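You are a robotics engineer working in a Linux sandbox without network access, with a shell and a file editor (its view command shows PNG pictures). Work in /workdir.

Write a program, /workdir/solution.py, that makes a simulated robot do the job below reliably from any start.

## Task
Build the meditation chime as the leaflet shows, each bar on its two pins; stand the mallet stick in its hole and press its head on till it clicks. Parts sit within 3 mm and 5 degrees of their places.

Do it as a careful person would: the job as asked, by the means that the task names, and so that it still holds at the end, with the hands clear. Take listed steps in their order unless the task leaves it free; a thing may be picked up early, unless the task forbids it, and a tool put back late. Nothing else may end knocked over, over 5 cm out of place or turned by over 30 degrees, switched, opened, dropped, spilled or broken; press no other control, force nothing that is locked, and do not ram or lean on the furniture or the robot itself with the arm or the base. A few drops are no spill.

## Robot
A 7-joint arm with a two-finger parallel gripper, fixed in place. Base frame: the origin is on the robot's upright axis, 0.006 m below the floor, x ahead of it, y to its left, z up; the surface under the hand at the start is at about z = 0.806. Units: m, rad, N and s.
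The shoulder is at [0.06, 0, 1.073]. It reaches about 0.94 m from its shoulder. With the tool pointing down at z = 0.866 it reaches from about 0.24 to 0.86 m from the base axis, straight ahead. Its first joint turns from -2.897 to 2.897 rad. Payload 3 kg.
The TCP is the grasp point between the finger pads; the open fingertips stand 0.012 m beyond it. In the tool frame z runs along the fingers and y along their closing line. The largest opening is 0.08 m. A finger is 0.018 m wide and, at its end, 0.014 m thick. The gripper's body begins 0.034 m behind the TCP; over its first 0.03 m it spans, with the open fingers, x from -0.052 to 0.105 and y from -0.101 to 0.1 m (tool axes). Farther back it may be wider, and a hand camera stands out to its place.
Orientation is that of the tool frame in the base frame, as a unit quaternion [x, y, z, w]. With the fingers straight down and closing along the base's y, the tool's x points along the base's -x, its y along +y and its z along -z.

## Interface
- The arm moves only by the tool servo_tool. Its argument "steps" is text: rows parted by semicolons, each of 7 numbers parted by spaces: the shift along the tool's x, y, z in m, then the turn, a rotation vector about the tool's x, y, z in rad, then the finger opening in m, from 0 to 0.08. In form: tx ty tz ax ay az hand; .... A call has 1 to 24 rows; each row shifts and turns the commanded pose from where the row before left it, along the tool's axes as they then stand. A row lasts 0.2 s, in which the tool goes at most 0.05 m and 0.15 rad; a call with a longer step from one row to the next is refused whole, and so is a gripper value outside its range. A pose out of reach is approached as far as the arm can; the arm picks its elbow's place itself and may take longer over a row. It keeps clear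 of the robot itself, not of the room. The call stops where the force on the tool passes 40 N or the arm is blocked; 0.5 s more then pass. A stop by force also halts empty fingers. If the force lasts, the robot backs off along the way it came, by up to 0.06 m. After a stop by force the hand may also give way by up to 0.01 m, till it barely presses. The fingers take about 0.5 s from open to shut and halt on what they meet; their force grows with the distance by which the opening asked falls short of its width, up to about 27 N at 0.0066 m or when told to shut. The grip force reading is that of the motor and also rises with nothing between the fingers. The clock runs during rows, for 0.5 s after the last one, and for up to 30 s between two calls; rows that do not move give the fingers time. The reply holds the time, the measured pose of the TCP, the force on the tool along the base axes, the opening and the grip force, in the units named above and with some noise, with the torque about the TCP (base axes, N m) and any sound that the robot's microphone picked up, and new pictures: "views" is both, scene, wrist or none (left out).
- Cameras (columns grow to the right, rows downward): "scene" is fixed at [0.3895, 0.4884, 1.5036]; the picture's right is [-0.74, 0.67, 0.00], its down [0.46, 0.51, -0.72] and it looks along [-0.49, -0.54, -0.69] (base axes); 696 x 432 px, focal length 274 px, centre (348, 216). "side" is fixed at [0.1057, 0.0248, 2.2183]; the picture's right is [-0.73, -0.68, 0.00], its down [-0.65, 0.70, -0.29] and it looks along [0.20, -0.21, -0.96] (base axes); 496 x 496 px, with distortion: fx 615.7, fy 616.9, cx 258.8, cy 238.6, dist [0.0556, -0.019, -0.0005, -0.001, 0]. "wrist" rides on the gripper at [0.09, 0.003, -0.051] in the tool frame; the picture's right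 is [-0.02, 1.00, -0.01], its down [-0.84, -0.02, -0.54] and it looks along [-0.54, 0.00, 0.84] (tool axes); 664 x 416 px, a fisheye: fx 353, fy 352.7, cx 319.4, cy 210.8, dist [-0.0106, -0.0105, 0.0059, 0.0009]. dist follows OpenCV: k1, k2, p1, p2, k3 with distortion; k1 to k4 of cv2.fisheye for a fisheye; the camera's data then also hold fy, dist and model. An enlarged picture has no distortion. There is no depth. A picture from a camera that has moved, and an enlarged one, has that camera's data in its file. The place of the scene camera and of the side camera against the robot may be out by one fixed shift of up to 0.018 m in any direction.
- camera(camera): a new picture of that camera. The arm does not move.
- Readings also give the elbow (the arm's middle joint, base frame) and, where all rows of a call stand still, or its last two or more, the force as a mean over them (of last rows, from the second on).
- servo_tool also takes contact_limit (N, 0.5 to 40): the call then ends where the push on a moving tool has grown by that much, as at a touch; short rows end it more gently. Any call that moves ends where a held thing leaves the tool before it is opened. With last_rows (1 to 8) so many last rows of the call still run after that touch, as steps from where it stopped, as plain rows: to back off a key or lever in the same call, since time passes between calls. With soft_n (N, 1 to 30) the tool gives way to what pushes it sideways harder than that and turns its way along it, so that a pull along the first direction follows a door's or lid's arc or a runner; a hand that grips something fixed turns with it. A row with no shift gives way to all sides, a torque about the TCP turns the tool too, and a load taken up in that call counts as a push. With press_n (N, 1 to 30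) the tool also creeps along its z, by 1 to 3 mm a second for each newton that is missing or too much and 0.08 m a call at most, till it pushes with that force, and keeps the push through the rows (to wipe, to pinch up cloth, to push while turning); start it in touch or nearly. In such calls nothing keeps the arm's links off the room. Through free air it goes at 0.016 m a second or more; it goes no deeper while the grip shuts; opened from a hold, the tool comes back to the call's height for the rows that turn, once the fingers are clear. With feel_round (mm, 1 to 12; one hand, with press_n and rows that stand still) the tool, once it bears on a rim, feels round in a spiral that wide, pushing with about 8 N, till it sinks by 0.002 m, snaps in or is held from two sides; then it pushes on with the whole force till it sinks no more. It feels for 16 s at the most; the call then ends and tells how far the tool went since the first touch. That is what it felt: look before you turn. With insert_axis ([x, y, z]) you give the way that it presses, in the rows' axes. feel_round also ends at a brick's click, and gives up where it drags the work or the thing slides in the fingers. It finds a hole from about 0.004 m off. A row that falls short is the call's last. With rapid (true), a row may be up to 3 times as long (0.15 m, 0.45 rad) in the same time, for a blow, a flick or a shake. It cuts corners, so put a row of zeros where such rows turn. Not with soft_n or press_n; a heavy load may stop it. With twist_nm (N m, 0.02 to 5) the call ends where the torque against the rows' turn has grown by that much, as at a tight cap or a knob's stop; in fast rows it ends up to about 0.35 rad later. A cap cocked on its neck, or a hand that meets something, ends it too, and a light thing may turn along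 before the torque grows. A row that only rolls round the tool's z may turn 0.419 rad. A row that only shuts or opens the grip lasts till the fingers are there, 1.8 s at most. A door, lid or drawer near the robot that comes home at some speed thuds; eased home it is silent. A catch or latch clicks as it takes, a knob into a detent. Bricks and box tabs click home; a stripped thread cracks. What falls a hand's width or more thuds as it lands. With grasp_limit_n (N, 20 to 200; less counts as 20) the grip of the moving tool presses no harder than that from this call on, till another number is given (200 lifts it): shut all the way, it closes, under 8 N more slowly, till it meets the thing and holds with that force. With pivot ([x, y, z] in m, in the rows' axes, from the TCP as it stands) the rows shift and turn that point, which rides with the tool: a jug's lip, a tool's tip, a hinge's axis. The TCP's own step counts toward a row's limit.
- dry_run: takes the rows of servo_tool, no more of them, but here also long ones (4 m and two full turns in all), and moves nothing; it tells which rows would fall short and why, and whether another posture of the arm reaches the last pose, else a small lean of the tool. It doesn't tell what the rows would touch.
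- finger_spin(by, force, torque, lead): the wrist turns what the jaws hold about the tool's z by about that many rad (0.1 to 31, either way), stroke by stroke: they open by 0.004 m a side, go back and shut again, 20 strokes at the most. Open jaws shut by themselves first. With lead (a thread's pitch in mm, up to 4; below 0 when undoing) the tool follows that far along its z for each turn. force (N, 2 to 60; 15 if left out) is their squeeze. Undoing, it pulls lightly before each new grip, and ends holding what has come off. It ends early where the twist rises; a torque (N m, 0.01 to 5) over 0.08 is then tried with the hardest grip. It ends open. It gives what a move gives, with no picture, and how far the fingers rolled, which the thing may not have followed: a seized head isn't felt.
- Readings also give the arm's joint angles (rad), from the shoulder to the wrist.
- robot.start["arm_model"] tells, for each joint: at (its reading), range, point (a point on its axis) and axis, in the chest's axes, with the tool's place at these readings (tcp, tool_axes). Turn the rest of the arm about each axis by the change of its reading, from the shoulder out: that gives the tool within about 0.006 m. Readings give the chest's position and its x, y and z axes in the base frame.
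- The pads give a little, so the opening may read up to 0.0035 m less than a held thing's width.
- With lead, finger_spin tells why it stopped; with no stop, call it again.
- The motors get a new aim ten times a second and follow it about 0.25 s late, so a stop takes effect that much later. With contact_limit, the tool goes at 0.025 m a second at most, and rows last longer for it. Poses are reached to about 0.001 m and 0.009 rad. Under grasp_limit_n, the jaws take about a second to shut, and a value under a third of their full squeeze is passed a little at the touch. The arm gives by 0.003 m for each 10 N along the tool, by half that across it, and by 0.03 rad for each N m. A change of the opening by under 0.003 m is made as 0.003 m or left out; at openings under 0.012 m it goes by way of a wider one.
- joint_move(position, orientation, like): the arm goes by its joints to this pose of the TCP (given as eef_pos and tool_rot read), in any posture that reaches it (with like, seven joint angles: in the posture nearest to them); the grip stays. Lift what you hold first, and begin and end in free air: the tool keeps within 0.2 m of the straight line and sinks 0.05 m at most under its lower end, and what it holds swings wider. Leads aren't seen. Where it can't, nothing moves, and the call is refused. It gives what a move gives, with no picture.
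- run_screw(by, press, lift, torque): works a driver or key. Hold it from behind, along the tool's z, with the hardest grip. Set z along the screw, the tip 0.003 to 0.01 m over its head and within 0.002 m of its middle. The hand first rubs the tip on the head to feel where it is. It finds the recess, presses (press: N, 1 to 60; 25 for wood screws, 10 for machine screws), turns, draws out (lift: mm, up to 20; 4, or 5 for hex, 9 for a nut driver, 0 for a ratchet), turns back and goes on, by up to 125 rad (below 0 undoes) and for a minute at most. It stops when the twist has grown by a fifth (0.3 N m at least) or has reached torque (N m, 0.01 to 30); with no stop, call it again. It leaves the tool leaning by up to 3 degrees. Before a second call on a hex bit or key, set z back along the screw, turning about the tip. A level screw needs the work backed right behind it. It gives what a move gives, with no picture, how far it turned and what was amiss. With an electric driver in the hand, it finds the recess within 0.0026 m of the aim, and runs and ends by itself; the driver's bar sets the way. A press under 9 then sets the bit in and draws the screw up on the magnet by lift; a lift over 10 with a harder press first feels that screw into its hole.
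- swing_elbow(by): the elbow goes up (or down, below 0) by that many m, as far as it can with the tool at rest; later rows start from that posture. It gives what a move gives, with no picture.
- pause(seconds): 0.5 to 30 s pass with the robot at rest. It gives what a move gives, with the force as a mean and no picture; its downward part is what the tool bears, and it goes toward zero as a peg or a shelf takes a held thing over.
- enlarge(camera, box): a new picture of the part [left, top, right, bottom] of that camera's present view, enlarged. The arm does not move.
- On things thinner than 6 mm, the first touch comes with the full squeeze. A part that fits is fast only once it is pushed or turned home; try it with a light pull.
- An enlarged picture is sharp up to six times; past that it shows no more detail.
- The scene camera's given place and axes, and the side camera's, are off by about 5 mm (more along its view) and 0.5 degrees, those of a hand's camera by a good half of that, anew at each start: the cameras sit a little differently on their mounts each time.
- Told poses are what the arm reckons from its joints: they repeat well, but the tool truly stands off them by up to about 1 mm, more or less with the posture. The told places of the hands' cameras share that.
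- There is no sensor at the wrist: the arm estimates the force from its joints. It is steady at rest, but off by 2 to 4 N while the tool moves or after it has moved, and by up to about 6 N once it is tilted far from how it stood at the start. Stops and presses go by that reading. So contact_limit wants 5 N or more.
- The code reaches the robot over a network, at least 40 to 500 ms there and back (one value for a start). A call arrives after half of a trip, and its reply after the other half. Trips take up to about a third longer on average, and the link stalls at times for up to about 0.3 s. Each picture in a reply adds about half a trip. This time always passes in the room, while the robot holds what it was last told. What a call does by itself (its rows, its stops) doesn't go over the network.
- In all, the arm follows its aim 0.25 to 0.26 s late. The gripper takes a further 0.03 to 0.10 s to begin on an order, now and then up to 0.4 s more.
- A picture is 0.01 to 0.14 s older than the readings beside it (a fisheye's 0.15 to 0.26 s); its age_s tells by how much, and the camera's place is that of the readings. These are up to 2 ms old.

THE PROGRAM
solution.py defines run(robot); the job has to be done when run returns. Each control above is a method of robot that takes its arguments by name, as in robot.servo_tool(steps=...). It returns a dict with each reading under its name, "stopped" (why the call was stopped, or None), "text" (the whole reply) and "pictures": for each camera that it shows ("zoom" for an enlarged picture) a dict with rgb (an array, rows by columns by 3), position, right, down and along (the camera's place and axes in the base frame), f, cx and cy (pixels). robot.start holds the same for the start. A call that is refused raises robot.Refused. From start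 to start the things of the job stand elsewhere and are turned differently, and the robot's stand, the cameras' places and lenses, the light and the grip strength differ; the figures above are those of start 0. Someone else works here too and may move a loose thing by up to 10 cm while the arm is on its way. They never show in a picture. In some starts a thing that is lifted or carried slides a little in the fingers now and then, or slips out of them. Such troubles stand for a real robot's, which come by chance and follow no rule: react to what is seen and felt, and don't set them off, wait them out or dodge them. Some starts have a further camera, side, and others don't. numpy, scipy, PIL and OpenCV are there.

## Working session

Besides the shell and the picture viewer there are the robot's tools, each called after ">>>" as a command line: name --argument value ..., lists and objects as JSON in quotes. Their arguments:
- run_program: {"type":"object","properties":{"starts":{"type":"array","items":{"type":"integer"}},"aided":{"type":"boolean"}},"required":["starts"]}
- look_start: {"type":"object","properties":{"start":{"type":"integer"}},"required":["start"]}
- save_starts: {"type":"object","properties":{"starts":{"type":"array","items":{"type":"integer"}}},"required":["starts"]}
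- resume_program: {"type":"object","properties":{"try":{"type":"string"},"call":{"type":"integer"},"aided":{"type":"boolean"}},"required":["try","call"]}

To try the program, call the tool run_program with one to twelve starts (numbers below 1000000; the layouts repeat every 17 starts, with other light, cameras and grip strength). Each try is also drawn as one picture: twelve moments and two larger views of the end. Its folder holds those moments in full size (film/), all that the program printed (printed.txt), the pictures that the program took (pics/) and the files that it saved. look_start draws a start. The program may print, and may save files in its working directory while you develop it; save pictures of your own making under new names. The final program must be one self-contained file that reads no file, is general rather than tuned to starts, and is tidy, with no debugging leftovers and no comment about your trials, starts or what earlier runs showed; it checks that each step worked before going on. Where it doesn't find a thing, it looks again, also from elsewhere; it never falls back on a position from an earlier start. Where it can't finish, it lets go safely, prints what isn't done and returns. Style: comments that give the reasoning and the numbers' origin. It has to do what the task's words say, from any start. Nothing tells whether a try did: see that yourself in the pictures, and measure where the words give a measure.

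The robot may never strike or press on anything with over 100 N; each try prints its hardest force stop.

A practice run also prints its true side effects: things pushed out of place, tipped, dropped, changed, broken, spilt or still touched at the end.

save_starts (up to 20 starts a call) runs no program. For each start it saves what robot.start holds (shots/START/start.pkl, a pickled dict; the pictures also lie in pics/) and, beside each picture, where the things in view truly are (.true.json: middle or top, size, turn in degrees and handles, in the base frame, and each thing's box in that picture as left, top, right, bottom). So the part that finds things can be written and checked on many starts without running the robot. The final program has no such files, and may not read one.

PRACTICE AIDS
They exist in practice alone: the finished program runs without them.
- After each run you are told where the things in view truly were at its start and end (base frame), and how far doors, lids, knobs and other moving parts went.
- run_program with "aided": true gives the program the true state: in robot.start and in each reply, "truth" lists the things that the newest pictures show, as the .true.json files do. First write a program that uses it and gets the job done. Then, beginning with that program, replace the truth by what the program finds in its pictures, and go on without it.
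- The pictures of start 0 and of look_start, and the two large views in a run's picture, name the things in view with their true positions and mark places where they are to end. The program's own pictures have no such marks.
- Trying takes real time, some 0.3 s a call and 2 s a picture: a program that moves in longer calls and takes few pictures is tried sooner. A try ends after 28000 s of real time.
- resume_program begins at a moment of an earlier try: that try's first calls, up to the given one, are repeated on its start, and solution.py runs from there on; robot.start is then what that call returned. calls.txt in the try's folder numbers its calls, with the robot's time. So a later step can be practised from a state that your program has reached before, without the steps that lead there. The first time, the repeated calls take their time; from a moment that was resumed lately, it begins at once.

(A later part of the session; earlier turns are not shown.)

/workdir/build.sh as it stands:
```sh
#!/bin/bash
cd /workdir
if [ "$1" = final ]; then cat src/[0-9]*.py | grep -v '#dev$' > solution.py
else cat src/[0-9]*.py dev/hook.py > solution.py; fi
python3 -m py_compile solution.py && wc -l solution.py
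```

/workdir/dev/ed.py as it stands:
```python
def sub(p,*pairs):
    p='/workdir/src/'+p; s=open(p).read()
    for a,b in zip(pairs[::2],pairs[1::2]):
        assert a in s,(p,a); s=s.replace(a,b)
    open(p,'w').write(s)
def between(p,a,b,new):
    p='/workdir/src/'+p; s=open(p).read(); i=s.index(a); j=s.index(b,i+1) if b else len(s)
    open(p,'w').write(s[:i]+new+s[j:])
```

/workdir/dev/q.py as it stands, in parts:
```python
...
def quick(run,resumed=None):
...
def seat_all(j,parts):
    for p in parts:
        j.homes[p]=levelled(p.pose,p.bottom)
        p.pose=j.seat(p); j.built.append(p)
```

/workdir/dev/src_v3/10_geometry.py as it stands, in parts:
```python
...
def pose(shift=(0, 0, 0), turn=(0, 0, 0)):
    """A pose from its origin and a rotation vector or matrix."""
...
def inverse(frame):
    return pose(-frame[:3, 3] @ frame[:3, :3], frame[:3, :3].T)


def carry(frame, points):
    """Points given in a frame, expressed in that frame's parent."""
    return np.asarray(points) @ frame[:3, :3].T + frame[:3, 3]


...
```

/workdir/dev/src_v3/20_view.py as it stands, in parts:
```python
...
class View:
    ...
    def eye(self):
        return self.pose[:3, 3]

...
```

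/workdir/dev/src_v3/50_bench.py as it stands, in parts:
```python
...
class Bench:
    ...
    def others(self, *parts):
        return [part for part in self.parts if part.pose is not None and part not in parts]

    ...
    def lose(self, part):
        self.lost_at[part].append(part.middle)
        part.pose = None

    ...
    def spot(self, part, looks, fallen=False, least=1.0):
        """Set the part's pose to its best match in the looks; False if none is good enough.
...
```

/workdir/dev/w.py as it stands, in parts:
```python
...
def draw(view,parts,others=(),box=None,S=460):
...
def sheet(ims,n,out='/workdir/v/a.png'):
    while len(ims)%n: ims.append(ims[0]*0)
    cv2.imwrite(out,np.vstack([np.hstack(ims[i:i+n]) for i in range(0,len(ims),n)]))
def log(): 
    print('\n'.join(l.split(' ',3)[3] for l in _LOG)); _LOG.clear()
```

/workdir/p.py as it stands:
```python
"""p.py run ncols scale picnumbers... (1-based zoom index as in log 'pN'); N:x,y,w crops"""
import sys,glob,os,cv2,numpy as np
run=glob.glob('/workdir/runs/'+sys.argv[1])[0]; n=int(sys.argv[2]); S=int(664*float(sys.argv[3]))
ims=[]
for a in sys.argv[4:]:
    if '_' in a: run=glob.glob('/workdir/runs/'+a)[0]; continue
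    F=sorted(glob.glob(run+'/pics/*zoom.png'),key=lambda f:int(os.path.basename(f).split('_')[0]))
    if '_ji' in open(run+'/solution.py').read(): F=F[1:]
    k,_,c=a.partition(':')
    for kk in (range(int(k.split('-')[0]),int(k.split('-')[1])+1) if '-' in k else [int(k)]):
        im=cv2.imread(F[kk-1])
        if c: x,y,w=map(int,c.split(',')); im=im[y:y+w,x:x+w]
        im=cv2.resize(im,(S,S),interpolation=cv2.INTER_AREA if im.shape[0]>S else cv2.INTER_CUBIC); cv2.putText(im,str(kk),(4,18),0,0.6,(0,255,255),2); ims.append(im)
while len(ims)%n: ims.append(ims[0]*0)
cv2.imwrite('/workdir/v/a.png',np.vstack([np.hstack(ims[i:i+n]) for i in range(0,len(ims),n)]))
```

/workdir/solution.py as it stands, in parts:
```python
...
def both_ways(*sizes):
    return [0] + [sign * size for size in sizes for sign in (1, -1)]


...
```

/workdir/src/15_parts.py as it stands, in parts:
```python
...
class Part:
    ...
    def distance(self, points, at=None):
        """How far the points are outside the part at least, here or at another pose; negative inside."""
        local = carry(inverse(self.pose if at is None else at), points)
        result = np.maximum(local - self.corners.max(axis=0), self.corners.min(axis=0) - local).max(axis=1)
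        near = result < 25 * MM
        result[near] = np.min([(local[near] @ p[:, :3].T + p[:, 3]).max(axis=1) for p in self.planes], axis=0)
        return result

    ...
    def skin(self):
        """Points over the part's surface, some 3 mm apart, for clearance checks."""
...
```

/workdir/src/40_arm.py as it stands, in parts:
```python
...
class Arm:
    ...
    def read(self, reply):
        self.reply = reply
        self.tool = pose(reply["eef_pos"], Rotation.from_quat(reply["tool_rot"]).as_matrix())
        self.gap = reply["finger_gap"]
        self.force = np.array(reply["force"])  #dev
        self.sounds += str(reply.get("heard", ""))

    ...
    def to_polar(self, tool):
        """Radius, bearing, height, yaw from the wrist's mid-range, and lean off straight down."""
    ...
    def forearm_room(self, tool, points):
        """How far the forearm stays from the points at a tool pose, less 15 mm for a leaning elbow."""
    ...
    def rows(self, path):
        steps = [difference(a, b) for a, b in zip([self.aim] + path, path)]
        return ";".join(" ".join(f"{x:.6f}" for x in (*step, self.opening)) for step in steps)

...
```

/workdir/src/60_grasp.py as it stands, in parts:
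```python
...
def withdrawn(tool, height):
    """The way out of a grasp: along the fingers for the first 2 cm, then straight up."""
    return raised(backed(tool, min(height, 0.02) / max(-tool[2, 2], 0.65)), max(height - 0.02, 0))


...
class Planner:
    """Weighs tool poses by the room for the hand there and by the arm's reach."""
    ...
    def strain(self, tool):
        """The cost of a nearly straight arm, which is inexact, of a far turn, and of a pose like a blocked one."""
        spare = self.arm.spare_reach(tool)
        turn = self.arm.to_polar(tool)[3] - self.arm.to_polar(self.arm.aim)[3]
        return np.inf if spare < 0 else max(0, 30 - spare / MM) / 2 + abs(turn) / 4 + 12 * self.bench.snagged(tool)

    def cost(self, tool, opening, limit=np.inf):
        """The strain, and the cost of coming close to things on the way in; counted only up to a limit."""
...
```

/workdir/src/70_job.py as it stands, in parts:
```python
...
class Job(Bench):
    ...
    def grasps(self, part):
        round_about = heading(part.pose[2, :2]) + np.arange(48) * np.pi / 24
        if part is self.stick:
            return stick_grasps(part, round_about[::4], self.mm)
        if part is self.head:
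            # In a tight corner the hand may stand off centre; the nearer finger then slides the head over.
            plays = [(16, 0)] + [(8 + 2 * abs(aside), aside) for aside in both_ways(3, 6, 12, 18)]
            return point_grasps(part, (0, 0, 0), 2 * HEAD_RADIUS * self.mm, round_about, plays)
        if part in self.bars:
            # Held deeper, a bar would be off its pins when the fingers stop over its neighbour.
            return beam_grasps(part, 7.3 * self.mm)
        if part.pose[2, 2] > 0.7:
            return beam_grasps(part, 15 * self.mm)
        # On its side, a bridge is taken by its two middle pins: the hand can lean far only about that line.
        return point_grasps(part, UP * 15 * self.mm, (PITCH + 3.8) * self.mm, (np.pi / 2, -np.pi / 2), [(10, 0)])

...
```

View /workdir/v/a.png

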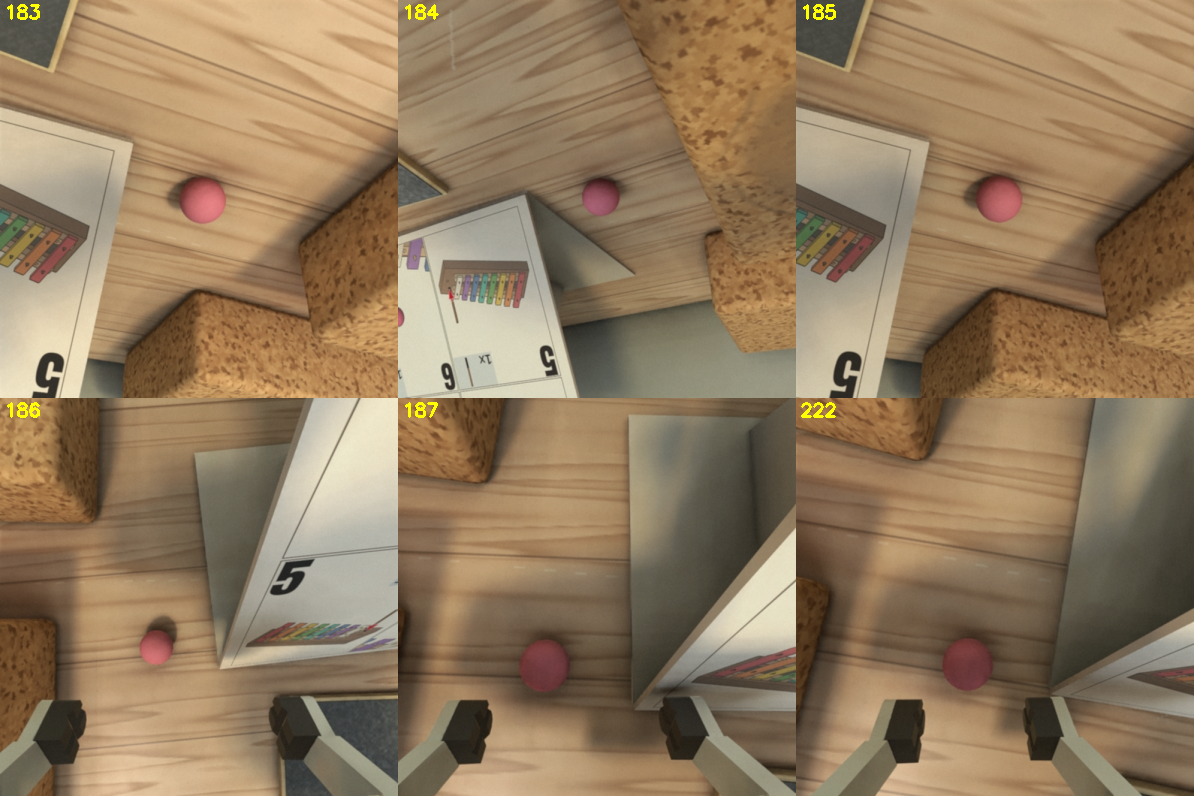

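```bash
cd /workdir && cat dev/q.py; cat dev/rp.py; cat dev/replay.py | head -50
```

```text
"""quick(run) -> job (current source, state after the survey; cached) and view(n) (lazy, 1-based)"""
exec(open('/workdir/dev/w.py').read())
def quick(run,resumed=None):
    f=f'/workdir/v/q_{run}.pkl'; R='/workdir/runs/'+run
    if not os.path.exists(f):
        G={}; exec(compile(open(R+'/solution.py').read(),'sol','exec'),G)
        k=G['Job'](G['_Spy'](Replay(R))); k.survey()
        pickle.dump(dict(mm=k.mm,level=k.level,clutter=k.clutter,boards=k.boards,mount_error=k.camera.mount_error,poses=[p.pose for p in k.parts]),open(f,'wb'))
    d=pickle.load(open(f,'rb')); r=Replay(R); j=Job(r)
    j.resize(d['mm']/MM); j.level=d['level']; j.clutter=d['clutter']; j.boards=d['boards']; j.camera.mount_error=d['mount_error']
    for p,q in zip(j.parts,d['poses']): p.pose=q
    j.bridges.sort(key=lambda b: np.linalg.norm(b.place-j.base.place))
    if resumed: r=Replay('/workdir/runs/'+resumed)
    P=[None]; last=r.start
    for n,kw,x in r.C:
        if isinstance(x,str): continue
        if n=='enlarge': P.append((x,last))
        elif 'eef_pos' in x: last=x
    def view(n):
        x,l=P[n]; z=dict(x['pictures']['zoom'],rgb=cv2.imread(r.F[n-1])[...,::-1]); tool=pose(l['eef_pos'],Rotation.from_quat(l['tool_rot']).as_matrix())
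        v=View(z,d['mount_error'],make_hand(l['finger_gap'],tool)); v.tool=tool; v.gap=l['finger_gap']; v.truth=x.get('truth'); v.n=n; return v
    return j,view
def seat_all(j,parts):
    for p in parts:
        j.homes[p]=levelled(p.pose,p.bottom)
        p.pose=j.seat(p); j.built.append(p)
"""rp(run, stop) -> Job replayed with the run's own program"""
exec(open('/workdir/dev/replay.py').read())
def rp(run,stop=10**9,src=None):
    run='/workdir/runs/'+run; G={}; exec(compile(open(src or run+'/solution.py').read(),'sol','exec'),G)
    r=Replay(run,stop); j=G['Job'](G['_Spy'](r)); V=[]
    old=j.camera.enlarge
    def enl(box):
        v=old(box); v.tool=j.arm.tool; v.gap=j.arm.gap; v.poses=[p.pose for p in j.parts]; v.in_hand=j.in_hand; v.built=[j.parts.index(p) for p in j.built]; v.held=j.held and j.parts.index(j.held); v.truth=r.C[r.i-1][2].get('truth'); V.append(G["copy"].copy(v)); V[-1].light=None; return v
    j.camera.enlarge=enl
    try: j.build()
    except (End,G['Setback']) as e: print('ended',e)
    return G,j,V
def save(run):
    G,j,V=rp(run,int(os.environ.get('STOP',10**9)))
    pickle.dump(dict(mm=j.mm,level=j.level,clutter=j.clutter,boards=j.boards,mount_error=j.camera.mount_error,poses=[p.pose for p in j.parts],
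        V=[dict(rgb=v.rgb,f=v.f,cx=v.centre[0]+.5,cy=v.centre[1]+.5,position=v.told[:3,3],right=v.told[:3,0],down=v.told[:3,1],along=v.told[:3,2],tool=v.tool,gap=v.gap,poses=v.poses,in_hand=v.in_hand,built=v.built,held=v.held,truth=v.truth) for v in V]),open(f'/workdir/v/{run}.pkl','wb'))
if __name__=='__main__':
    for r in sys.argv[1:]: save(r)
"""usage: exec this after setting RUN (folder) and SRC (program). Gives Replay robot + helpers."""
import json,glob,sys,time,os,pickle
os.environ['REPLAY']='1'
import numpy as np, cv2
np.set_printoptions(precision=2,suppress=True,linewidth=170)
class End(BaseException): pass
class Replay:
    class Refused(Exception): pass
    def __init__(s,run,stop=10**9):
        s.start,s.C=pickle.load(open(run+'/calls.pkl','rb')); s.F=sorted(glob.glob(run+'/pics/*zoom.png'),key=lambda f:int(os.path.basename(f).split('_')[0])); s.i=s.k=0; s.stop=stop
        if '_ji' in open(run+'/solution.py').read(): s.F=s.F[1:]
    def __getattr__(s,name):
        def call(**kw):
            if s.i>=min(len(s.C),s.stop): raise End('end')
            n,k,r=s.C[s.i]; s.i+=1
            if n!=name: raise End(f'diverged at {s.i}: {n} vs {name}')
            if isinstance(r,str): raise s.Refused(r)
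            if 'zoom' in r['pictures']: r['pictures']['zoom']['rgb']=cv2.imread(s.F[s.k])[...,::-1].copy(); s.k+=1
            return r
        return call
```

```bash
cd /workdir && ./build.sh >/dev/null; cat dev/w.py | head -40; cat > dev/t1.py <<'E'
exec(open('/workdir/dev/q.py').read())
j,view=quick('023_start22'); seat_all(j,[*j.bridges,*j.bars,j.stick]); h=j.head
pl=Planner(j,h); rows=[]
for g in j.grasps(h):
    t=h.pose@g.hold
    c=g.cost+pl.cost(t,g.opening,450)
    if c<450:
        gap=lambda piece,pts:np.sort(np.min([piece.distance(pts,withdrawn(t,up)) for up in (0,.02,.06)],axis=0))[:8].mean()*1e3
        rows.append((c,g.cost,j.arm.to_polar(t)[3]*57.3,np.arccos(-t[2,2]),inverse(g.hold)[1,3]*1e3,g.opening*1e3,pl.strain(t),(carry(t,pl.body.corners)[:,2].min()-j.level)*1e3,gap(pl.body,j.clutter),gap(pl.fingers(g.opening),j.clutter),j.arm.forearm_room(t,pl.coarse)*1e3))
rows.sort(); print('cost own twist lean aside open strain low body fing fore'); print(np.array(rows[:14]).round(1))
print(np.array([r for r in rows if abs(r[4])<4][:4]).round(1))
# top view of clutter near the head
c=j.clutter-h.place; c=c[(abs(c[:,:2])<.2).all(1)]; c=c[np.argsort(c[:,2])]
im=np.full((800,800,3),40,np.uint8)
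for p in c: cv2.circle(im,(int(400+p[0]*2000),int(400-p[1]*2000)),4,[int(x) for x in cv2.applyColorMap(np.uint8([[min(255,max(0,(p[2]+.01)*1500))]]),cv2.COLORMAP_JET)[0,0]],-1)
cv2.circle(im,(400,400),28,(255,255,255),2)
for n,col in ((187,(255,255,255)),(222,(255,0,255))):
    t=view(n).tool; t=pose(h.place-carry(t,(0,0,.04)))@t if n==222 else t@pose((0,0,.04))
    for s in pl.body.solids:
        q=carry(t,s)-h.place; cv2.polylines(im,[cv2.convexHull(np.int32(np.c_[400+q[:,0]*2000,400-q[:,1]*2000]))],1,col,1)
cv2.imwrite('/workdir/v/a.png',im)
E
time python3 dev/t1.py
```

```text
"""world(run) -> Job (current source) with the saved state, and its views (1-based)"""
exec(open('/workdir/dev/replay.py').read())
for f in sorted(glob.glob('/workdir/src/[0-9]*.py'))+['/workdir/dev/hook.py']: exec(compile(open(f).read(),f,'exec'))
def world(run):
    d=pickle.load(open(f'/workdir/v/{run}.pkl','rb')); j=Job(Replay('/workdir/runs/'+run))
    j.resize(d['mm']/MM); j.level=d['level']; j.clutter=d['clutter']; j.boards=d.get('boards',j.boards); j.camera.mount_error=d['mount_error']
    for p,q in zip(j.parts,d['poses']): p.pose=q
    V=[None]
    for x in d['V']:
        v=View(x,d['mount_error'],make_hand(x['gap'],x['tool'])); v.__dict__.update({k:x.get(k) for k in ('tool','gap','poses','in_hand','truth','built','held')}); V.append(v)
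    return j,V
def at(j,v):
    for p,q in zip(j.parts,v.poses): p.pose=q
    _STATE['truth_all']=v.truth
    if v.built: j.built=[j.parts[k] for k in v.built]; j.held=v.held and j.parts[v.held]; j.in_hand=v.in_hand; j.arm.tool=j.arm.aim=v.tool; j.arm.gap=v.gap
def draw(view,parts,others=(),box=None,S=460):
    im=view.rgb[...,::-1].copy(); x,y,w=box or (0,0,len(im)); im=cv2.resize(im[y:y+w,x:x+w],(S,S),interpolation=cv2.INTER_CUBIC if w<S else cv2.INTER_AREA)
    for p in parts:
        if p.pose is None: continue
        P,T,_=visible_outline([p],view,[o for o in (*parts,*others) if o is not p and o.pose is not None])
        if not len(P): continue
        P=carry(p.pose,P); ww=nearest_edges(view,P,T@p.pose[:3,:3].T,0.4*MM,p.tint)[2]
        for q,k in zip((view.project(P)+.5-(x,y))*S/w-.5,ww): cv2.circle(im,(int(q[0]*16),int(q[1]*16)),12,(0,255,0) if k>0.25 else (255,0,255),-1,cv2.LINE_AA,4)
    return im
def sheet(ims,n,out='/workdir/v/a.png'):
    while len(ims)%n: ims.append(ims[0]*0)
    cv2.imwrite(out,np.vstack([np.hstack(ims[i:i+n]) for i in range(0,len(ims),n)]))
def log(): 
    print('\n'.join(l.split(' ',3)[3] for l in _LOG)); _LOG.clear()
cost own twist lean aside open strain low body fing fore
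[[209.   32.  113.1   0.7 -18.   72.4   9.7  18.2   1.7  -4.1   1.7]
 [215.   23.  119.9   0.6  -6.   48.4  14.5  25.2  -5.2   0.7  15.9]
 [215.8  26.  119.9   0.7  -6.   48.4  10.9  18.2  -4.9   0.7   4.7]
 [220.8  29.  113.1   0.6 -18.   72.4  13.4  25.2   0.9  -4.9  11.8]
 [230.3  29.  105.5   0.6 -18.   72.4  14.7  25.2  -2.4  -2.9  10.8]
 [244.2  24.5 119.7   0.7  -3.   42.4  11.3  18.2  -6.5   5.8   4.5]
 [248.1  21.5 119.7   0.6  -3.   42.4  15.   25.2  -7.1   6.3  16.9]
 [249.3  32.  105.5   0.7 -18.   72.4  11.   18.2  -3.3  -2.3   1.1]
 [288.4  20.  119.5   0.6   0.   36.4  15.4  25.2  -9.2  10.8  14.8]
 [289.7  23.  119.5   0.7   0.   36.4  11.7  18.2  -8.8  10.2   4.7]
 [292.4  19.  119.5   0.6   0.   44.4  15.4  25.2  -9.2   7.9  14.8]
 [295.2  22.  119.5   0.7   0.   44.4  11.7  18.2  -8.8   7.3   4.7]
 [295.6  29.  112.7   0.7 -12.   60.4  10.9  18.2  -3.   -4.5   1.9]
 [301.5  23.  112.3   0.6  -6.   48.4  15.8  25.2  -8.8   3.2  11.8]]
[[244.2  24.5 119.7   0.7  -3.   42.4  11.3  18.2  -6.5   5.8   4.5]
 [248.1  21.5 119.7   0.6  -3.   42.4  15.   25.2  -7.1   6.3  16.9]
 [288.4  20.  119.5   0.6   0.   36.4  15.4  25.2  -9.2  10.8  14.8]
 [289.7  23.  119.5   0.7   0.   36.4  11.7  18.2  -8.8  10.2   4.7]]
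real	0m45.513s
user	0m45.637s
sys	0m0.644s
```

View /workdir/v/a.png

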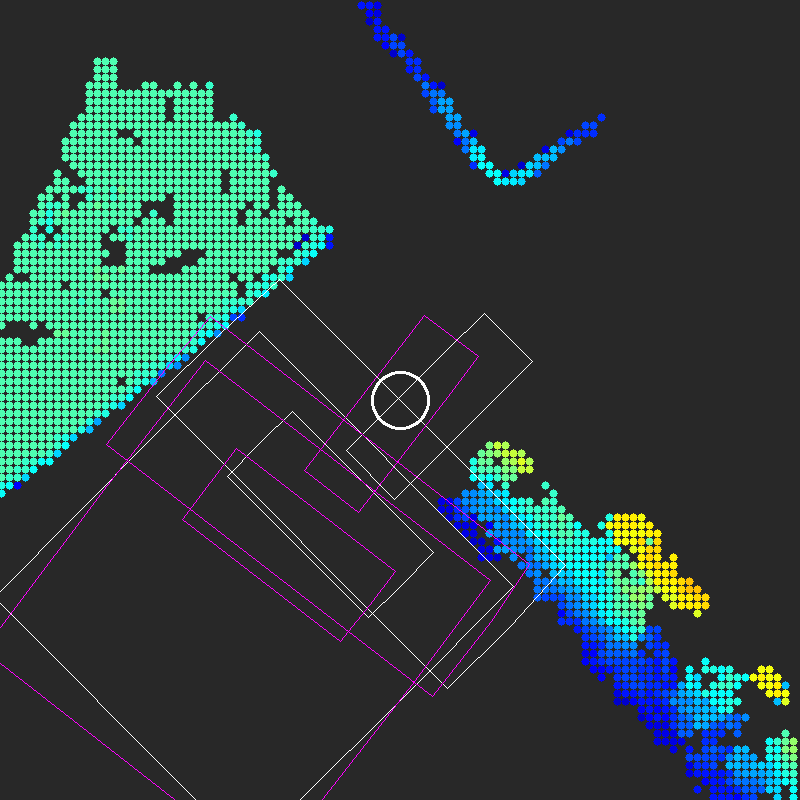

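```bash
cd /workdir && python3 - <<'E'
import sys; sys.path.insert(0,'dev')
from ed import *
sub('70_job.py','both_ways(3, 6, 12, 18)]','both_ways(2, 4)]')
E
cat dev/x_head.py; ./build.sh; cat dev/x_head.py >> solution.py
```

```text
def _build(self):
    self.survey()
    self.bridges.sort(key=lambda bridge: np.linalg.norm(bridge.place - self.base.place))
    for part in (*self.bridges, self.stick, self.head): self.install(part)
    self.review([self.head])
Job.build=_build
MOST_STEPS=8
1987 solution.py
```

>>> run_program --starts '[39,56,73]' --aided true

```text
start 39: the program ran to its end; ended at 333 s after 177 calls; force stops 0; side effects: none; picture: runs/024_start39/film.png
truly, at the start (base frame, m): chime base middle [0.411, 0.385, 0.82], turned -45.0 degrees; pin bridge middle [0.518, 0.459, 0.821], turned 131.0 degrees; pin bridge middle [0.554, 0.522, 0.821], turned 130.0 degrees; chime bar middle [0.169, 0.593, 0.816], turned 132.0 degrees; chime bar middle [0.08, 0.692, 0.816], turned 136.0 degrees; chime bar middle [0.595, 0.173, 0.816], turned 134.0 degrees; chime bar middle [0.678, 0.061, 0.816], turned -47.0 degrees; chime bar middle [0.554, 0.212, 0.816], turned 151.0 degrees; chime bar middle [0.64, 0.124, 0.816], turned 145.0 degrees; chime bar middle [0.206, 0.543, 0.816], turned 131.0 degrees; chime bar middle [0.147, 0.655, 0.816], turned -65.0 degrees; mallet stick middle [0.637, 0.351, 0.879], turned 18.0 degrees; mallet head middle [0.427, 0.801, 0.808], turned 95.0 degrees; bridge board middle [0.544, 0.491, 0.81], turned -51.0 degrees; bar board middle [0.616, 0.127, 0.804], turned -47.0 degrees; middle bench drawer middle [0.456, 0.436, 0.664], slid to 0.0 (shut 0.0, open 0.36)
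truly, at the end (base frame, m): chime base middle [0.411, 0.385, 0.82], turned -45.0 degrees; pin bridge middle [0.377, 0.369, 0.85], turned 139.0 degrees; pin bridge middle [0.427, 0.42, 0.85], turned 132.0 degrees; chime bar middle [0.169, 0.593, 0.816], turned 132.0 degrees; chime bar middle [0.08, 0.692, 0.816], turned 136.0 degrees; chime bar middle [0.595, 0.173, 0.816], turned 134.0 degrees; chime bar middle [0.678, 0.061, 0.816], turned -47.0 degrees; chime bar middle [0.554, 0.212, 0.816], turned 151.0 degrees; chime bar middle [0.64, 0.124, 0.816], turned 145.0 degrees; chime bar middle [0.206, 0.543, 0.816], turned 131.0 degrees; chime bar middle [0.147, 0.655, 0.816], turned -65.0 degrees; mallet stick middle [0.515, 0.283, 0.882], turned 32.0 degrees; mallet head middle [0.515, 0.283, 0.959], turned 49.0 degrees; bridge board middle [0.544, 0.491, 0.81], turned -51.0 degrees; bar board middle [0.616, 0.127, 0.804], turned -47.0 degrees; add key middle [0.756, 0.229, 0.855], slid to -0.0 (shut 0.0, open 0.002)
truly, parts that move: middle bench drawer slides from 0 (shut) to 360 (open) mm: 0 at the start, 0 to 0 on the way, 0 at the end; add key slides from 0 (shut) to 2 (open) mm: -0 at the start, -0 to -0 on the way, -0 at the end; start key slides from 0 (shut) to 2 (open) mm: -0 at the start, -0 to -0 on the way, -0 at the end
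The chime is built, and the mallet stands in its hole with its head on.

start 56: the program ran to its end; ended at 428 s after 225 calls; force stops 0; side effects: none; picture: runs/024_start56/film.png
truly, at the start (base frame, m): chime base middle [0.411, 0.385, 0.82], turned -45.0 degrees; pin bridge middle [0.518, 0.459, 0.821], turned 131.0 degrees; pin bridge middle [0.554, 0.522, 0.821], turned 130.0 degrees; chime bar middle [0.169, 0.593, 0.816], turned 132.0 degrees; chime bar middle [0.08, 0.692, 0.816], turned 136.0 degrees; chime bar middle [0.595, 0.173, 0.816], turned 134.0 degrees; chime bar middle [0.678, 0.061, 0.816], turned -47.0 degrees; chime bar middle [0.554, 0.212, 0.816], turned 151.0 degrees; chime bar middle [0.64, 0.124, 0.816], turned 145.0 degrees; chime bar middle [0.206, 0.543, 0.816], turned 131.0 degrees; chime bar middle [0.147, 0.655, 0.816], turned -65.0 degrees; mallet stick middle [0.637, 0.351, 0.879], turned 18.0 degrees; mallet head middle [0.427, 0.801, 0.808], turned 95.0 degrees; bar board middle [0.616, 0.127, 0.804], turned -47.0 degrees
truly, at the end (base frame, m): chime base middle [0.411, 0.385, 0.82], turned -45.0 degrees; pin bridge middle [0.377, 0.369, 0.85], turned 139.0 degrees; pin bridge middle [0.428, 0.42, 0.85], turned 132.0 degrees; chime bar middle [0.169, 0.593, 0.816], turned 132.0 degrees; chime bar middle [0.08, 0.692, 0.816], turned 136.0 degrees; chime bar middle [0.595, 0.173, 0.816], turned 134.0 degrees; chime bar middle [0.678, 0.061, 0.816], turned -47.0 degrees; chime bar middle [0.554, 0.212, 0.816], turned 151.0 degrees; chime bar middle [0.64, 0.124, 0.816], turned 145.0 degrees; chime bar middle [0.206, 0.543, 0.816], turned 131.0 degrees; chime bar middle [0.147, 0.655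, 0.816], turned -65.0 degrees; mallet stick middle [0.515, 0.283, 0.882], turned 34.0 degrees; mallet head middle [0.515, 0.283, 0.959], turned 54.0 degrees; bridge board middle [0.544, 0.491, 0.81], turned -51.0 degrees; bar board middle [0.616, 0.127, 0.804], turned -47.0 degrees; add key middle [0.756, 0.229, 0.855], slid to -0.0 (shut 0.0, open 0.002)
truly, parts that move: middle bench drawer slides from 0 (shut) to 360 (open) mm: 0 at the start, 0 to 0 on the way, 0 at the end; add key slides from 0 (shut) to 2 (open) mm: -0 at the start, -0 to -0 on the way, -0 at the end; start key slides from 0 (shut) to 2 (open) mm: -0 at the start, -0 to -0 on the way, -0 at the end; mat spray trigger turns from 0 (shut) to 20 (open) degrees: -0 at the start, -0 to -0 on the way, -0 at the end
The chime is built, and the mallet stands in its hole with its head on.

start 73: the program ran to its end; ended at 336 s after 187 calls; force stops 0; side effects: none; picture: runs/024_start73/film.png
truly, at the start (base frame, m): chime base middle [0.411, 0.385, 0.82], turned -45.0 degrees; pin bridge middle [0.518, 0.459, 0.821], turned 131.0 degrees; pin bridge middle [0.554, 0.522, 0.821], turned 130.0 degrees; chime bar middle [0.169, 0.593, 0.816], turned 132.0 degrees; chime bar middle [0.08, 0.692, 0.816], turned 136.0 degrees; chime bar middle [0.595, 0.173, 0.816], turned 134.0 degrees; chime bar middle [0.678, 0.061, 0.816], turned -47.0 degrees; chime bar middle [0.554, 0.212, 0.816], turned 151.0 degrees; chime bar middle [0.64, 0.124, 0.816], turned 145.0 degrees; chime bar middle [0.206, 0.543, 0.816], turned 131.0 degrees; chime bar middle [0.147, 0.655, 0.816], turned -65.0 degrees; mallet stick middle [0.637, 0.351, 0.879], turned 18.0 degrees; mallet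 head middle [0.427, 0.801, 0.808], turned 95.0 degrees; bar board middle [0.616, 0.127, 0.804], turned -47.0 degrees; add key middle [0.756, 0.229, 0.855], slid to -0.0 (shut 0.0, open 0.002); start key middle [0.783, 0.199, 0.855], slid to -0.0 (shut 0.0, open 0.002)
truly, at the end (base frame, m): chime base middle [0.411, 0.385, 0.82], turned -45.0 degrees; pin bridge middle [0.376, 0.369, 0.85], turned 139.0 degrees; pin bridge middle [0.427, 0.42, 0.85], turned 132.0 degrees; chime bar middle [0.169, 0.593, 0.816], turned 132.0 degrees; chime bar middle [0.08, 0.692, 0.816], turned 136.0 degrees; chime bar middle [0.595, 0.173, 0.816], turned 134.0 degrees; chime bar middle [0.678, 0.061, 0.816], turned -47.0 degrees; chime bar middle [0.554, 0.212, 0.816], turned 151.0 degrees; chime bar middle [0.64, 0.124, 0.816], turned 145.0 degrees; chime bar middle [0.206, 0.543, 0.816], turned 131.0 degrees; chime bar middle [0.147, 0.655, 0.816], turned -65.0 degrees; mallet stick middle [0.515, 0.283, 0.882], turned 10.0 degrees; mallet head middle [0.515, 0.283, 0.959], turned 53.0 degrees; bar board middle [0.616, 0.127, 0.804], turned -47.0 degrees; bridge board middle [0.544, 0.491, 0.81], turned -51.0 degrees; add key middle [0.756, 0.229, 0.855], slid to -0.0 (shut 0.0, open 0.002)
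truly, parts that move: add key slides from 0 (shut) to 2 (open) mm: -0 at the start, -0 to -0 on the way, -0 at the end; start key slides from 0 (shut) to 2 (open) mm: -0 at the start, -0 to -0 on the way, -0 at the end; middle bench drawer slides from 0 (shut) to 360 (open) mm: 0 at the start, 0 to 0 on the way, 0 at the end
The chime is built, and the mallet stands in its hole with its head on.
```

```bash
cd /workdir && ./T 024; grep -hE "at grasp|plan" runs/024_start{39,56,73}/log.txt | awk '$5>60 || $4=="at"' | cut -c1-100 | grep -A1 plan | grep -v '^--'
```

```text
#024_start39
p55 review: =0.9
#024_start56
p22 bridge: g2 !p24:bridge slipped bri? bri+ g2 !p31:bridge slipped bri+ g2 L =0.4
p69 review: =1.2
#024_start73
p55 review: =0.8
c135 p47 t245 plan 171.84 22.00 [1.6 -4.3 5.2] [20.8 24.8 -47.3] 119.77 44.39
c139 p48 t258 plan 145.60 22.00 [1.8 -4.2 5.2] [19.7 25.7 -47.3] 122.37 44.39
c146 p49 t274 at grasp [-0.2 -0.3 -0.7 -0.9 -2.9 1.8] [0.2 1.1 1.4] 44.00
c186 p61 t344 plan 255.69 20.00 [-1.3 -1.8 5.3] [18.9 26.3 -47.3] 123.84 36.26
c189 p62 t354 plan 253.49 21.00 [0.2 -3.0 5.3] [19.7 25.7 -47.3] 122.21 40.26
c195 p63 t370 at grasp [0.6 -0.0 -1.2 -0.9 7.0 1.9] [1.3 -0.6 1.0] 40.00
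c146 p47 t252 plan 263.06 23.00 [-1.3 -2.2 5.3] [19.1 31.6 -43.8] 128.38 36.18
c150 p48 t263 plan 248.16 21.00 [0.2 -3.0 5.3] [19.7 25.7 -47.3] 122.22 40.18
c157 p49 t280 at grasp [1.2 -0.6 -1.3 -2.3 1.1 0.4] [-0.8 -2.1 1.5] 39.70
```

```bash
cd /workdir; ./P 016_start10 53 98 | grep -E "plan|at grasp|move ended|SETB|gripped|refit|spotted.*err" | cut -c1-130 | head -40; python3 p.py 016_start10 3 0.6 51 54 55 56 63 86
```

```text
p55 refit bridge 0.66 [5.7 -4.9 -0.8 187.3 -33.7 -30.6] T[-15.3 14.9 -23.3]
p55 plan 169.61 37.60 [-0.1 6.2 15.8] [0.0 -53.4 -20.8] -49.73 47.68
p56 refit bridge 0.65 [1.7 -9.8 10.2 11.0 -26.5 -23.5] T[-7.9 16.7 -35.4]
p56 plan 254.22 46.60 [-0.0 4.0 15.2] [0.0 -57.2 -4.1] -50.78 47.68
p56 move ended row 8: touch [1.5 -0.4 -7.4 -6.3 1.0 -2.1] [-0.8 -1.0 -0.7]
p56 SETBACK something is in the hand's way
p58 refit bridge 0.89 [0.0 2.9 -0.7 -269.6 9.8 1.5] T[-7.8 17.0 -31.6]
p58 plan 183.39 34.60 [0.0 3.6 16.8] [-0.0 -51.1 -26.0] 129.41 47.68
p59 refit bridge 0.91 [-0.2 -0.1 0.1 1.8 0.3 1.5] T[-7.7 16.8 -31.7]
p59 plan 186.24 34.60 [0.0 3.6 16.8] [-0.0 -51.1 -26.0] 129.47 47.68
p60 refit bridge 0.93 [-0.1 -0.0 0.0 1.3 -0.3 0.7] T[-7.7 16.7 -31.7]
p60 move ended row 3: touch [-1.0 0.7 -4.9 -8.6 1.8 1.4] [-0.1 -2.7 1.8]
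p60 at grasp [-5.4 1.5 -36.0 -8.6 1.8 1.4] [-0.1 -2.7 1.8] 48.00
p60 SETBACK something is in the hand's way
p62 refit bridge 0.80 [-0.1 1.0 -0.9 66.0 -9.6 -7.4] T[-8.6 16.7 -30.6]
p62 plan 192.38 37.60 [-0.0 3.7 16.4] [0.0 -53.4 -20.8] -51.08 47.68
p63 refit bridge 0.54 [-0.8 -0.2 1.0 14.7 4.5 13.4] T[-7.6 15.9 -30.8]
p63 SETBACK the bridge isn't where it was
p71 refit bridge 0.94 [0.4 -3.2 0.0 128.6 -0.6 2.2] T[-12.1 10.9 -37.6]
p71 plan 223.80 34.60 [-0.0 6.5 16.7] [0.0 -51.1 -26.0] -49.80 47.68
p72 refit bridge 0.71 [-0.7 0.3 -0.0 18.1 4.6 8.8] T[-12.1 10.1 -37.3]
p72 SETBACK the bridge isn't where it was
p77 refit bridge 0.60 [-1.5 12.3 -13.4 264.6 -18.3 -7.0] T[6.0 1.4 -1.2]
p77 SETBACK the bridge isn't where it was
p85 refit bridge 0.98 [6.5 -10.0 2.4 109.5 1.2 8.8] T[-10.2 16.5 -41.5]
p85 plan 237.81 37.60 [-0.0 6.2 16.3] [0.0 -53.4 -20.8] -50.65 47.68
p86 refit bridge 0.94 [-0.3 -0.1 0.0 -25.0 1.3 2.5] T[-10.2 16.2 -41.6]
p86 plan 219.33 34.60 [-0.0 6.2 16.8] [0.0 -51.1 -26.0] -50.50 47.68
p86 move ended row 9: touch [8.2 0.1 -16.4 0.5 4.3 -6.2] [2.1 -3.0 3.7]
p86 SETBACK something is in the hand's way
p88 refit bridge 0.96 [-0.2 1.7 -0.8 68.0 -2.7 -4.9] T[-11.0 15.9 -39.8]
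p88 plan 220.39 37.60 [-0.0 6.8 16.2] [0.0 -53.4 -20.8] -50.69 47.68
p89 refit bridge 0.94 [0.3 -2.2 1.9 6.6 5.0 8.7] T[-9.3 16.2 -42.1]
p89 plan 244.26 37.60 [0.0 7.4 16.1] [-0.0 -53.4 -20.8] 129.67 47.68
p89 move ended row 9: touch [-8.5 -1.5 -16.6 -0.6 1.0 -5.3] [1.0 1.0 5.6]
p89 SETBACK something is in the hand's way
p91 refit bridge 0.94 [-0.3 0.9 -1.5 72.1 -5.0 -7.8] T[-10.7 15.9 -41.1]
p91 plan 241.45 40.60 [-0.0 8.1 15.4] [0.0 -55.2 -15.3] -50.65 47.68
p92 refit bridge 0.95 [-0.1 -1.7 2.0 -6.6 3.2 4.7] T[-8.9 15.8 -43.1]
p92 plan 264.09 37.60 [-0.0 8.8 15.7] [-0.0 -53.4 -20.8] 129.62 47.68
```

View /workdir/v/a.png

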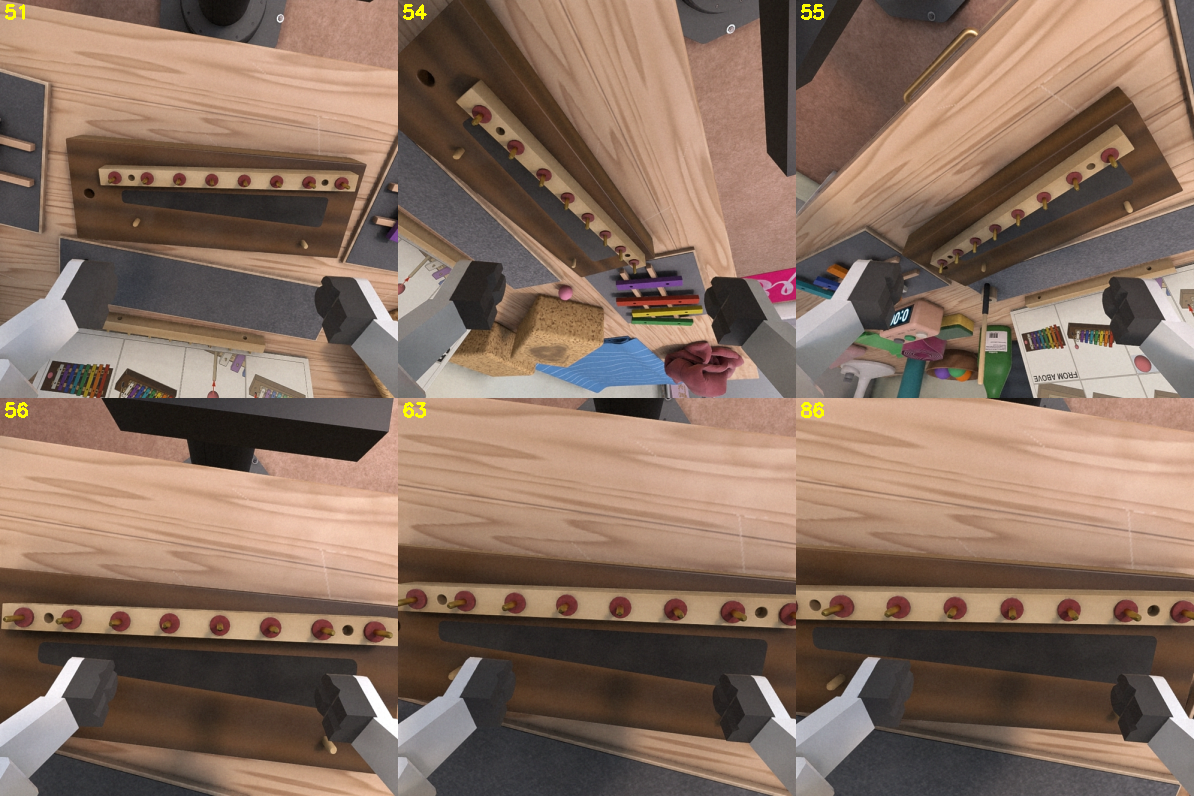

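```bash
cd /workdir && ./build.sh >/dev/null; cat > dev/t1.py <<'E'
exec(open('/workdir/dev/q.py').read())
j,view=quick('016_start10'); seat_all(j,j.bridges[:1]); b=j.bridges[1]; j.lose(b); ims=[]
for n in (45,48,51,64):
    V=[view(n+k) for k in range(3)]; v=V[0]; st=v.eye+v.pose[:3,2]*(j.level-v.eye[2])/v.pose[2,2]
    ok=j.spot(b,[(st,V)],fallen=True); log()
    if ok: print('inside',[(o.name,(o.distance(b.skin())<-.002).mean().round(2)) for o in j.others(b) if o.distance(b.skin()).min()<0])
    ims.append(draw(v,[b],j.others(b),S=560)); b.pose=None
sheet(ims,2)
E
time python3 dev/t1.py | cut -c1-100; sed -n '/^def visible_outline/,/^def search(/p' src/20_view.py
```

```text
    bridge 0.45 0.57 [23.8 89.0 -8.5] [-0.1 6.3 -7.8]
    bridge 0.45 0.67 [-25.0 100.6 -27.8] [-0.0 4.8 -8.7]
    bridge 0.45 0.73 [13.0 95.1 -26.0] [-0.0 4.9 -8.7]
    bridge 0.45 0.70 [16.3 94.9 -27.0] [-0.0 4.9 -8.7]
    bridge 0.45 0.67 [-31.3 101.1 -26.4] [-0.0 4.9 -8.7]
    bridge 0.45 0.71 [-22.0 99.8 -27.4] [-0.2 4.9 -8.7]
    bridge 0.45 0.64 [6.5 91.2 -5.2] [-0.5 5.0 -8.6]
    bridge 0.44 0.74 [38.8 91.5 -26.2] [-0.2 4.9 -8.7]
spotted bridge 1.00 False
    bridge 0.45 0.69 [-16.6 97.5 -23.0] [0.2 5.9 -8.0]
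    bridge 0.45 0.73 [13.2 94.8 -26.1] [0.1 5.4 -8.4]
    bridge 0.45 0.66 [-52.2 99.7 -13.4] [1.9 5.8 -7.9]
    bridge 0.45 0.73 [8.5 95.2 -25.5] [0.1 5.4 -8.4]
    bridge 0.45 0.74 [23.9 93.3 -25.8] [0.0 5.4 -8.4]
    bridge 0.44 0.63 [-16.8 93.0 -8.9] [-0.0 6.9 -7.3]
    bridge 0.44 0.72 [-15.1 98.8 -27.0] [-0.1 5.5 -8.4]
    bridge 0.44 0.75 [38.9 91.3 -26.4] [-0.0 5.5 -8.4]
spotted bridge 1.00 False
    bridge 0.49 0.72 [-8.9 -19.2 25.5] [-0.8 9.4 -3.3]
    bridge 0.47 0.62 [-2.0 -61.1 35.0] [2.9 9.4 -2.1]
    bridge 0.46 0.67 [-19.7 -53.8 9.8] [-0.0 10.0 0.3]
    bridge 0.46 0.82 [-32.7 3.5 -3.6] [0.4 5.8 -8.2]
    bridge 0.45 0.59 [-13.8 -60.9 28.5] [-1.2 9.6 2.6]
    bridge 0.44 0.65 [-15.9 -22.6 32.6] [0.3 9.5 -3.2]
    bridge 0.30 0.77 [20.9 -33.3 9.7] [0.2 -0.2 10.0]
    bridge 0.29 0.62 [-14.4 -41.5 23.4] [1.0 -0.7 9.9]
spotted bridge 1.05 
inside [('base', np.float64(0.68))]
    bridge 0.48 0.78 [-11.7 -16.6 20.5] [-0.0 8.9 -4.6]
    bridge 0.46 0.68 [-42.3 -17.4 18.5] [0.1 8.8 -4.7]
    bridge 0.46 0.80 [-15.2 -16.3 19.2] [-0.1 8.8 -4.7]
    bridge 0.42 0.77 [4.5 -39.8 23.3] [-0.2 7.1 -7.1]
    bridge 0.42 0.62 [-15.8 -22.5 33.5] [0.3 9.5 -3.0]
    bridge 0.41 0.85 [-44.6 -32.9 1.7] [0.2 8.1 -5.9]
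    bridge 0.27 0.53 [17.8 -39.2 24.6] [1.1 0.7 9.9]
    bridge 0.27 0.57 [-8.9 -40.7 25.5] [-0.9 0.2 10.0]
spotted bridge 1.05 
inside [('base', np.float64(0.5)), ('bridge', np.float64(0.16))]
def visible_outline(parts, view, others):
    """The parts' outline where the view can see it, in the first part's frame."""
    outlines = [part.outline(view.eye) for part in parts]
    points, tangents = (np.vstack([outline[k] for outline in outlines]) for k in (0, 1))
    shapes = np.concatenate([outline[2] + 100 * k for k, outline in enumerate(outlines)])
    local = carry(inverse(parts[0].pose), points)
    seen = view.shows(points) & (local[:, 2] > parts[0].hem)
    for part in (*parts, *others):
        seen[seen] = ~part.hides(points[seen], view.eye)
    return local[seen], tangents[seen] @ parts[0].pose[:3, :3], shapes[seen]


def place_parts(parts, new_pose):
    """Put the first part at a pose and take the others along."""
    for part in parts[1:]:
        offset = difference(parts[0].pose, part.pose)
        part.pose = new_pose @ pose(offset[:3], offset[3:])
    parts[0].pose = new_pose


def support(parts, views, others=(), if_hidden=0.0):
    """How much of the outline lies on edges, from 0 to 1; holes and pins count like bodies."""
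    shares = []
    for view in views:
        points, tangents, shapes = visible_outline(parts, view, others)
        if len(points) >= 10:
            frame, reach = parts[0].pose, (0.4 if view is views[-1] else 0.8) * MM
            weight = nearest_edges(view, carry(frame, points), tangents @ frame[:3, :3].T, reach, parts[0].tint)[2]
            shares += [(np.mean(weight[shapes == s] > 0.25), min(np.sum(shapes == s), 40))
                       for s in np.unique(shapes)]
    return float(np.average([s[0] for s in shares], weights=[s[1] for s in shares])) if shares else if_hidden


def draw_to_edges(parts, views, slack, others, reaches):
    """Move the parts, as one body, onto the edges found within ever smaller reaches (mm)."""
    start = parts[0].pose
    # The seventh unknown is how much thinner or fatter blur and shading make a thing look.
    stiffness = 1 / (np.r_[slack, 0.2] * MM) ** 2
    for reach in np.array(reaches) * MM:
        outlines = [(view, *visible_outline(parts, view, others)[:2]) for view in views]
        frame = parts[0].pose
        for _ in range(4):
            matrix, vector = np.diag(stiffness), stiffness * np.r_[difference(frame, start), 0]
            for view, points, tangents in outlines:
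                if len(points) < 10:
                    continue
                across, offset, weight, pixel = nearest_edges(
                    view, carry(frame, points), tangents @ frame[:3, :3].T, reach, parts[0].tint)
                # A round thing's outline is too short to tell its distance.
                sight = unit(points * parts[0].core - carry(inverse(frame), view.eye))
                across = np.cross(np.cross(sight, across @ frame[:3, :3]), sight)
                slopes = np.column_stack([across, np.cross(points, across), np.ones(len(points))])
                # Neighbouring points err together: a view counts as 60 free measurements.
                weight = weight * min(1, 60 / len(points)) / ((reach / 3) ** 2 + (pixel / 3) ** 2)
                grip, pull = slopes.T @ (slopes * weight[:, None]), slopes.T @ (weight * offset)
                # The arm's reckoning shifts by some 0.4 mm between postures. The hand is where
                # the last view was taken, so the others may give by that much.
                give = grip[:, :3] @ np.linalg.inv(grip[:3, :3] + np.eye(3) / (0.4 * MM) ** 2) * (view is not views[-1])
                matrix += grip - give @ grip[:3]
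                vector += pull - give @ pull[:3]
            change = np.linalg.solve(matrix, vector)
            frame = frame @ pose(change[:3], change[3:6])
        place_parts(parts, frame)


def fit(parts, views, slack, others=(), reach=3, starts=()):
    """Fit the parts to the views, from their pose and then from the other starts; gives the support.

    `slack` is how far the first part may be expected to shift (mm) and turn (mrad) along its
    own axes, `reach` how far its outline may be off (mm). A wide reach can catch an edge of
    the background, so a narrow one is tried first.
    """
    wide = [step for step in (8, 5, 3, 1.5, 0.7, 0.35) if step <= reach]
    best, best_pose = 0.0, parts[0].pose
    trials = [(best_pose, wide[-2:], 0.97)] + [(start, wide, 0.9) for start in (best_pose, *starts)]
    for start, reaches, enough in trials:
        place_parts(parts, start)
        draw_to_edges(parts, views, slack, others, reaches)
        seen = support(parts, views, others)
        if seen > best + 0.025:
            best, best_pose = seen, parts[0].pose
        if best > enough:
            break
    place_parts(parts, best_pose)
    return best


def paint_likeness(rgb, paint):
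    hue, saturation, value = cv2.split(cv2.cvtColor(np.float32(rgb / 255), cv2.COLOR_RGB2HSV))
    if paint == "white":
        return np.clip((0.4 - saturation) / 0.15, 0, 1) * np.clip((value / np.median(value) - 0.7) / 0.2, 0, 1)
    centre, play, least = paint
    off = np.degrees(wrap(np.radians(hue - centre)))
    return np.exp(-(off / play) ** 4) * np.clip((saturation - least) / 0.2 + 0.5, 0, 1)


def edge_field(rgb, tint=np.eye(3)):
    """Edge directions, squared as complex numbers so that it doesn't matter which side is darker."""
    log = np.log(np.float32(rgb) + BLACK) @ tint
    slope = (cv2.Sobel(log, -1, 1, 0) + 1j * cv2.Sobel(log, -1, 0, 1)) / 4
    return (slope ** 2).sum(axis=2) / ((abs(slope) ** 2).sum(axis=2) + 0.2 ** 2)


def peaks(score, places, count):
    """Indices of the best scores that are at least 14 mm apart."""
    for _ in range(count):
        best = np.unravel_index(score.argmax(), score.shape)
        yield best
        score = np.where(np.linalg.norm(places - places[best], axis=-1) < 14 * MM, -1, score)


def search(part, view, middle, half, lying=np.eye(4), cell=2 * MM, count=3):
real	2m26.082s
user	2m26.046s
sys	0m0.132s
```

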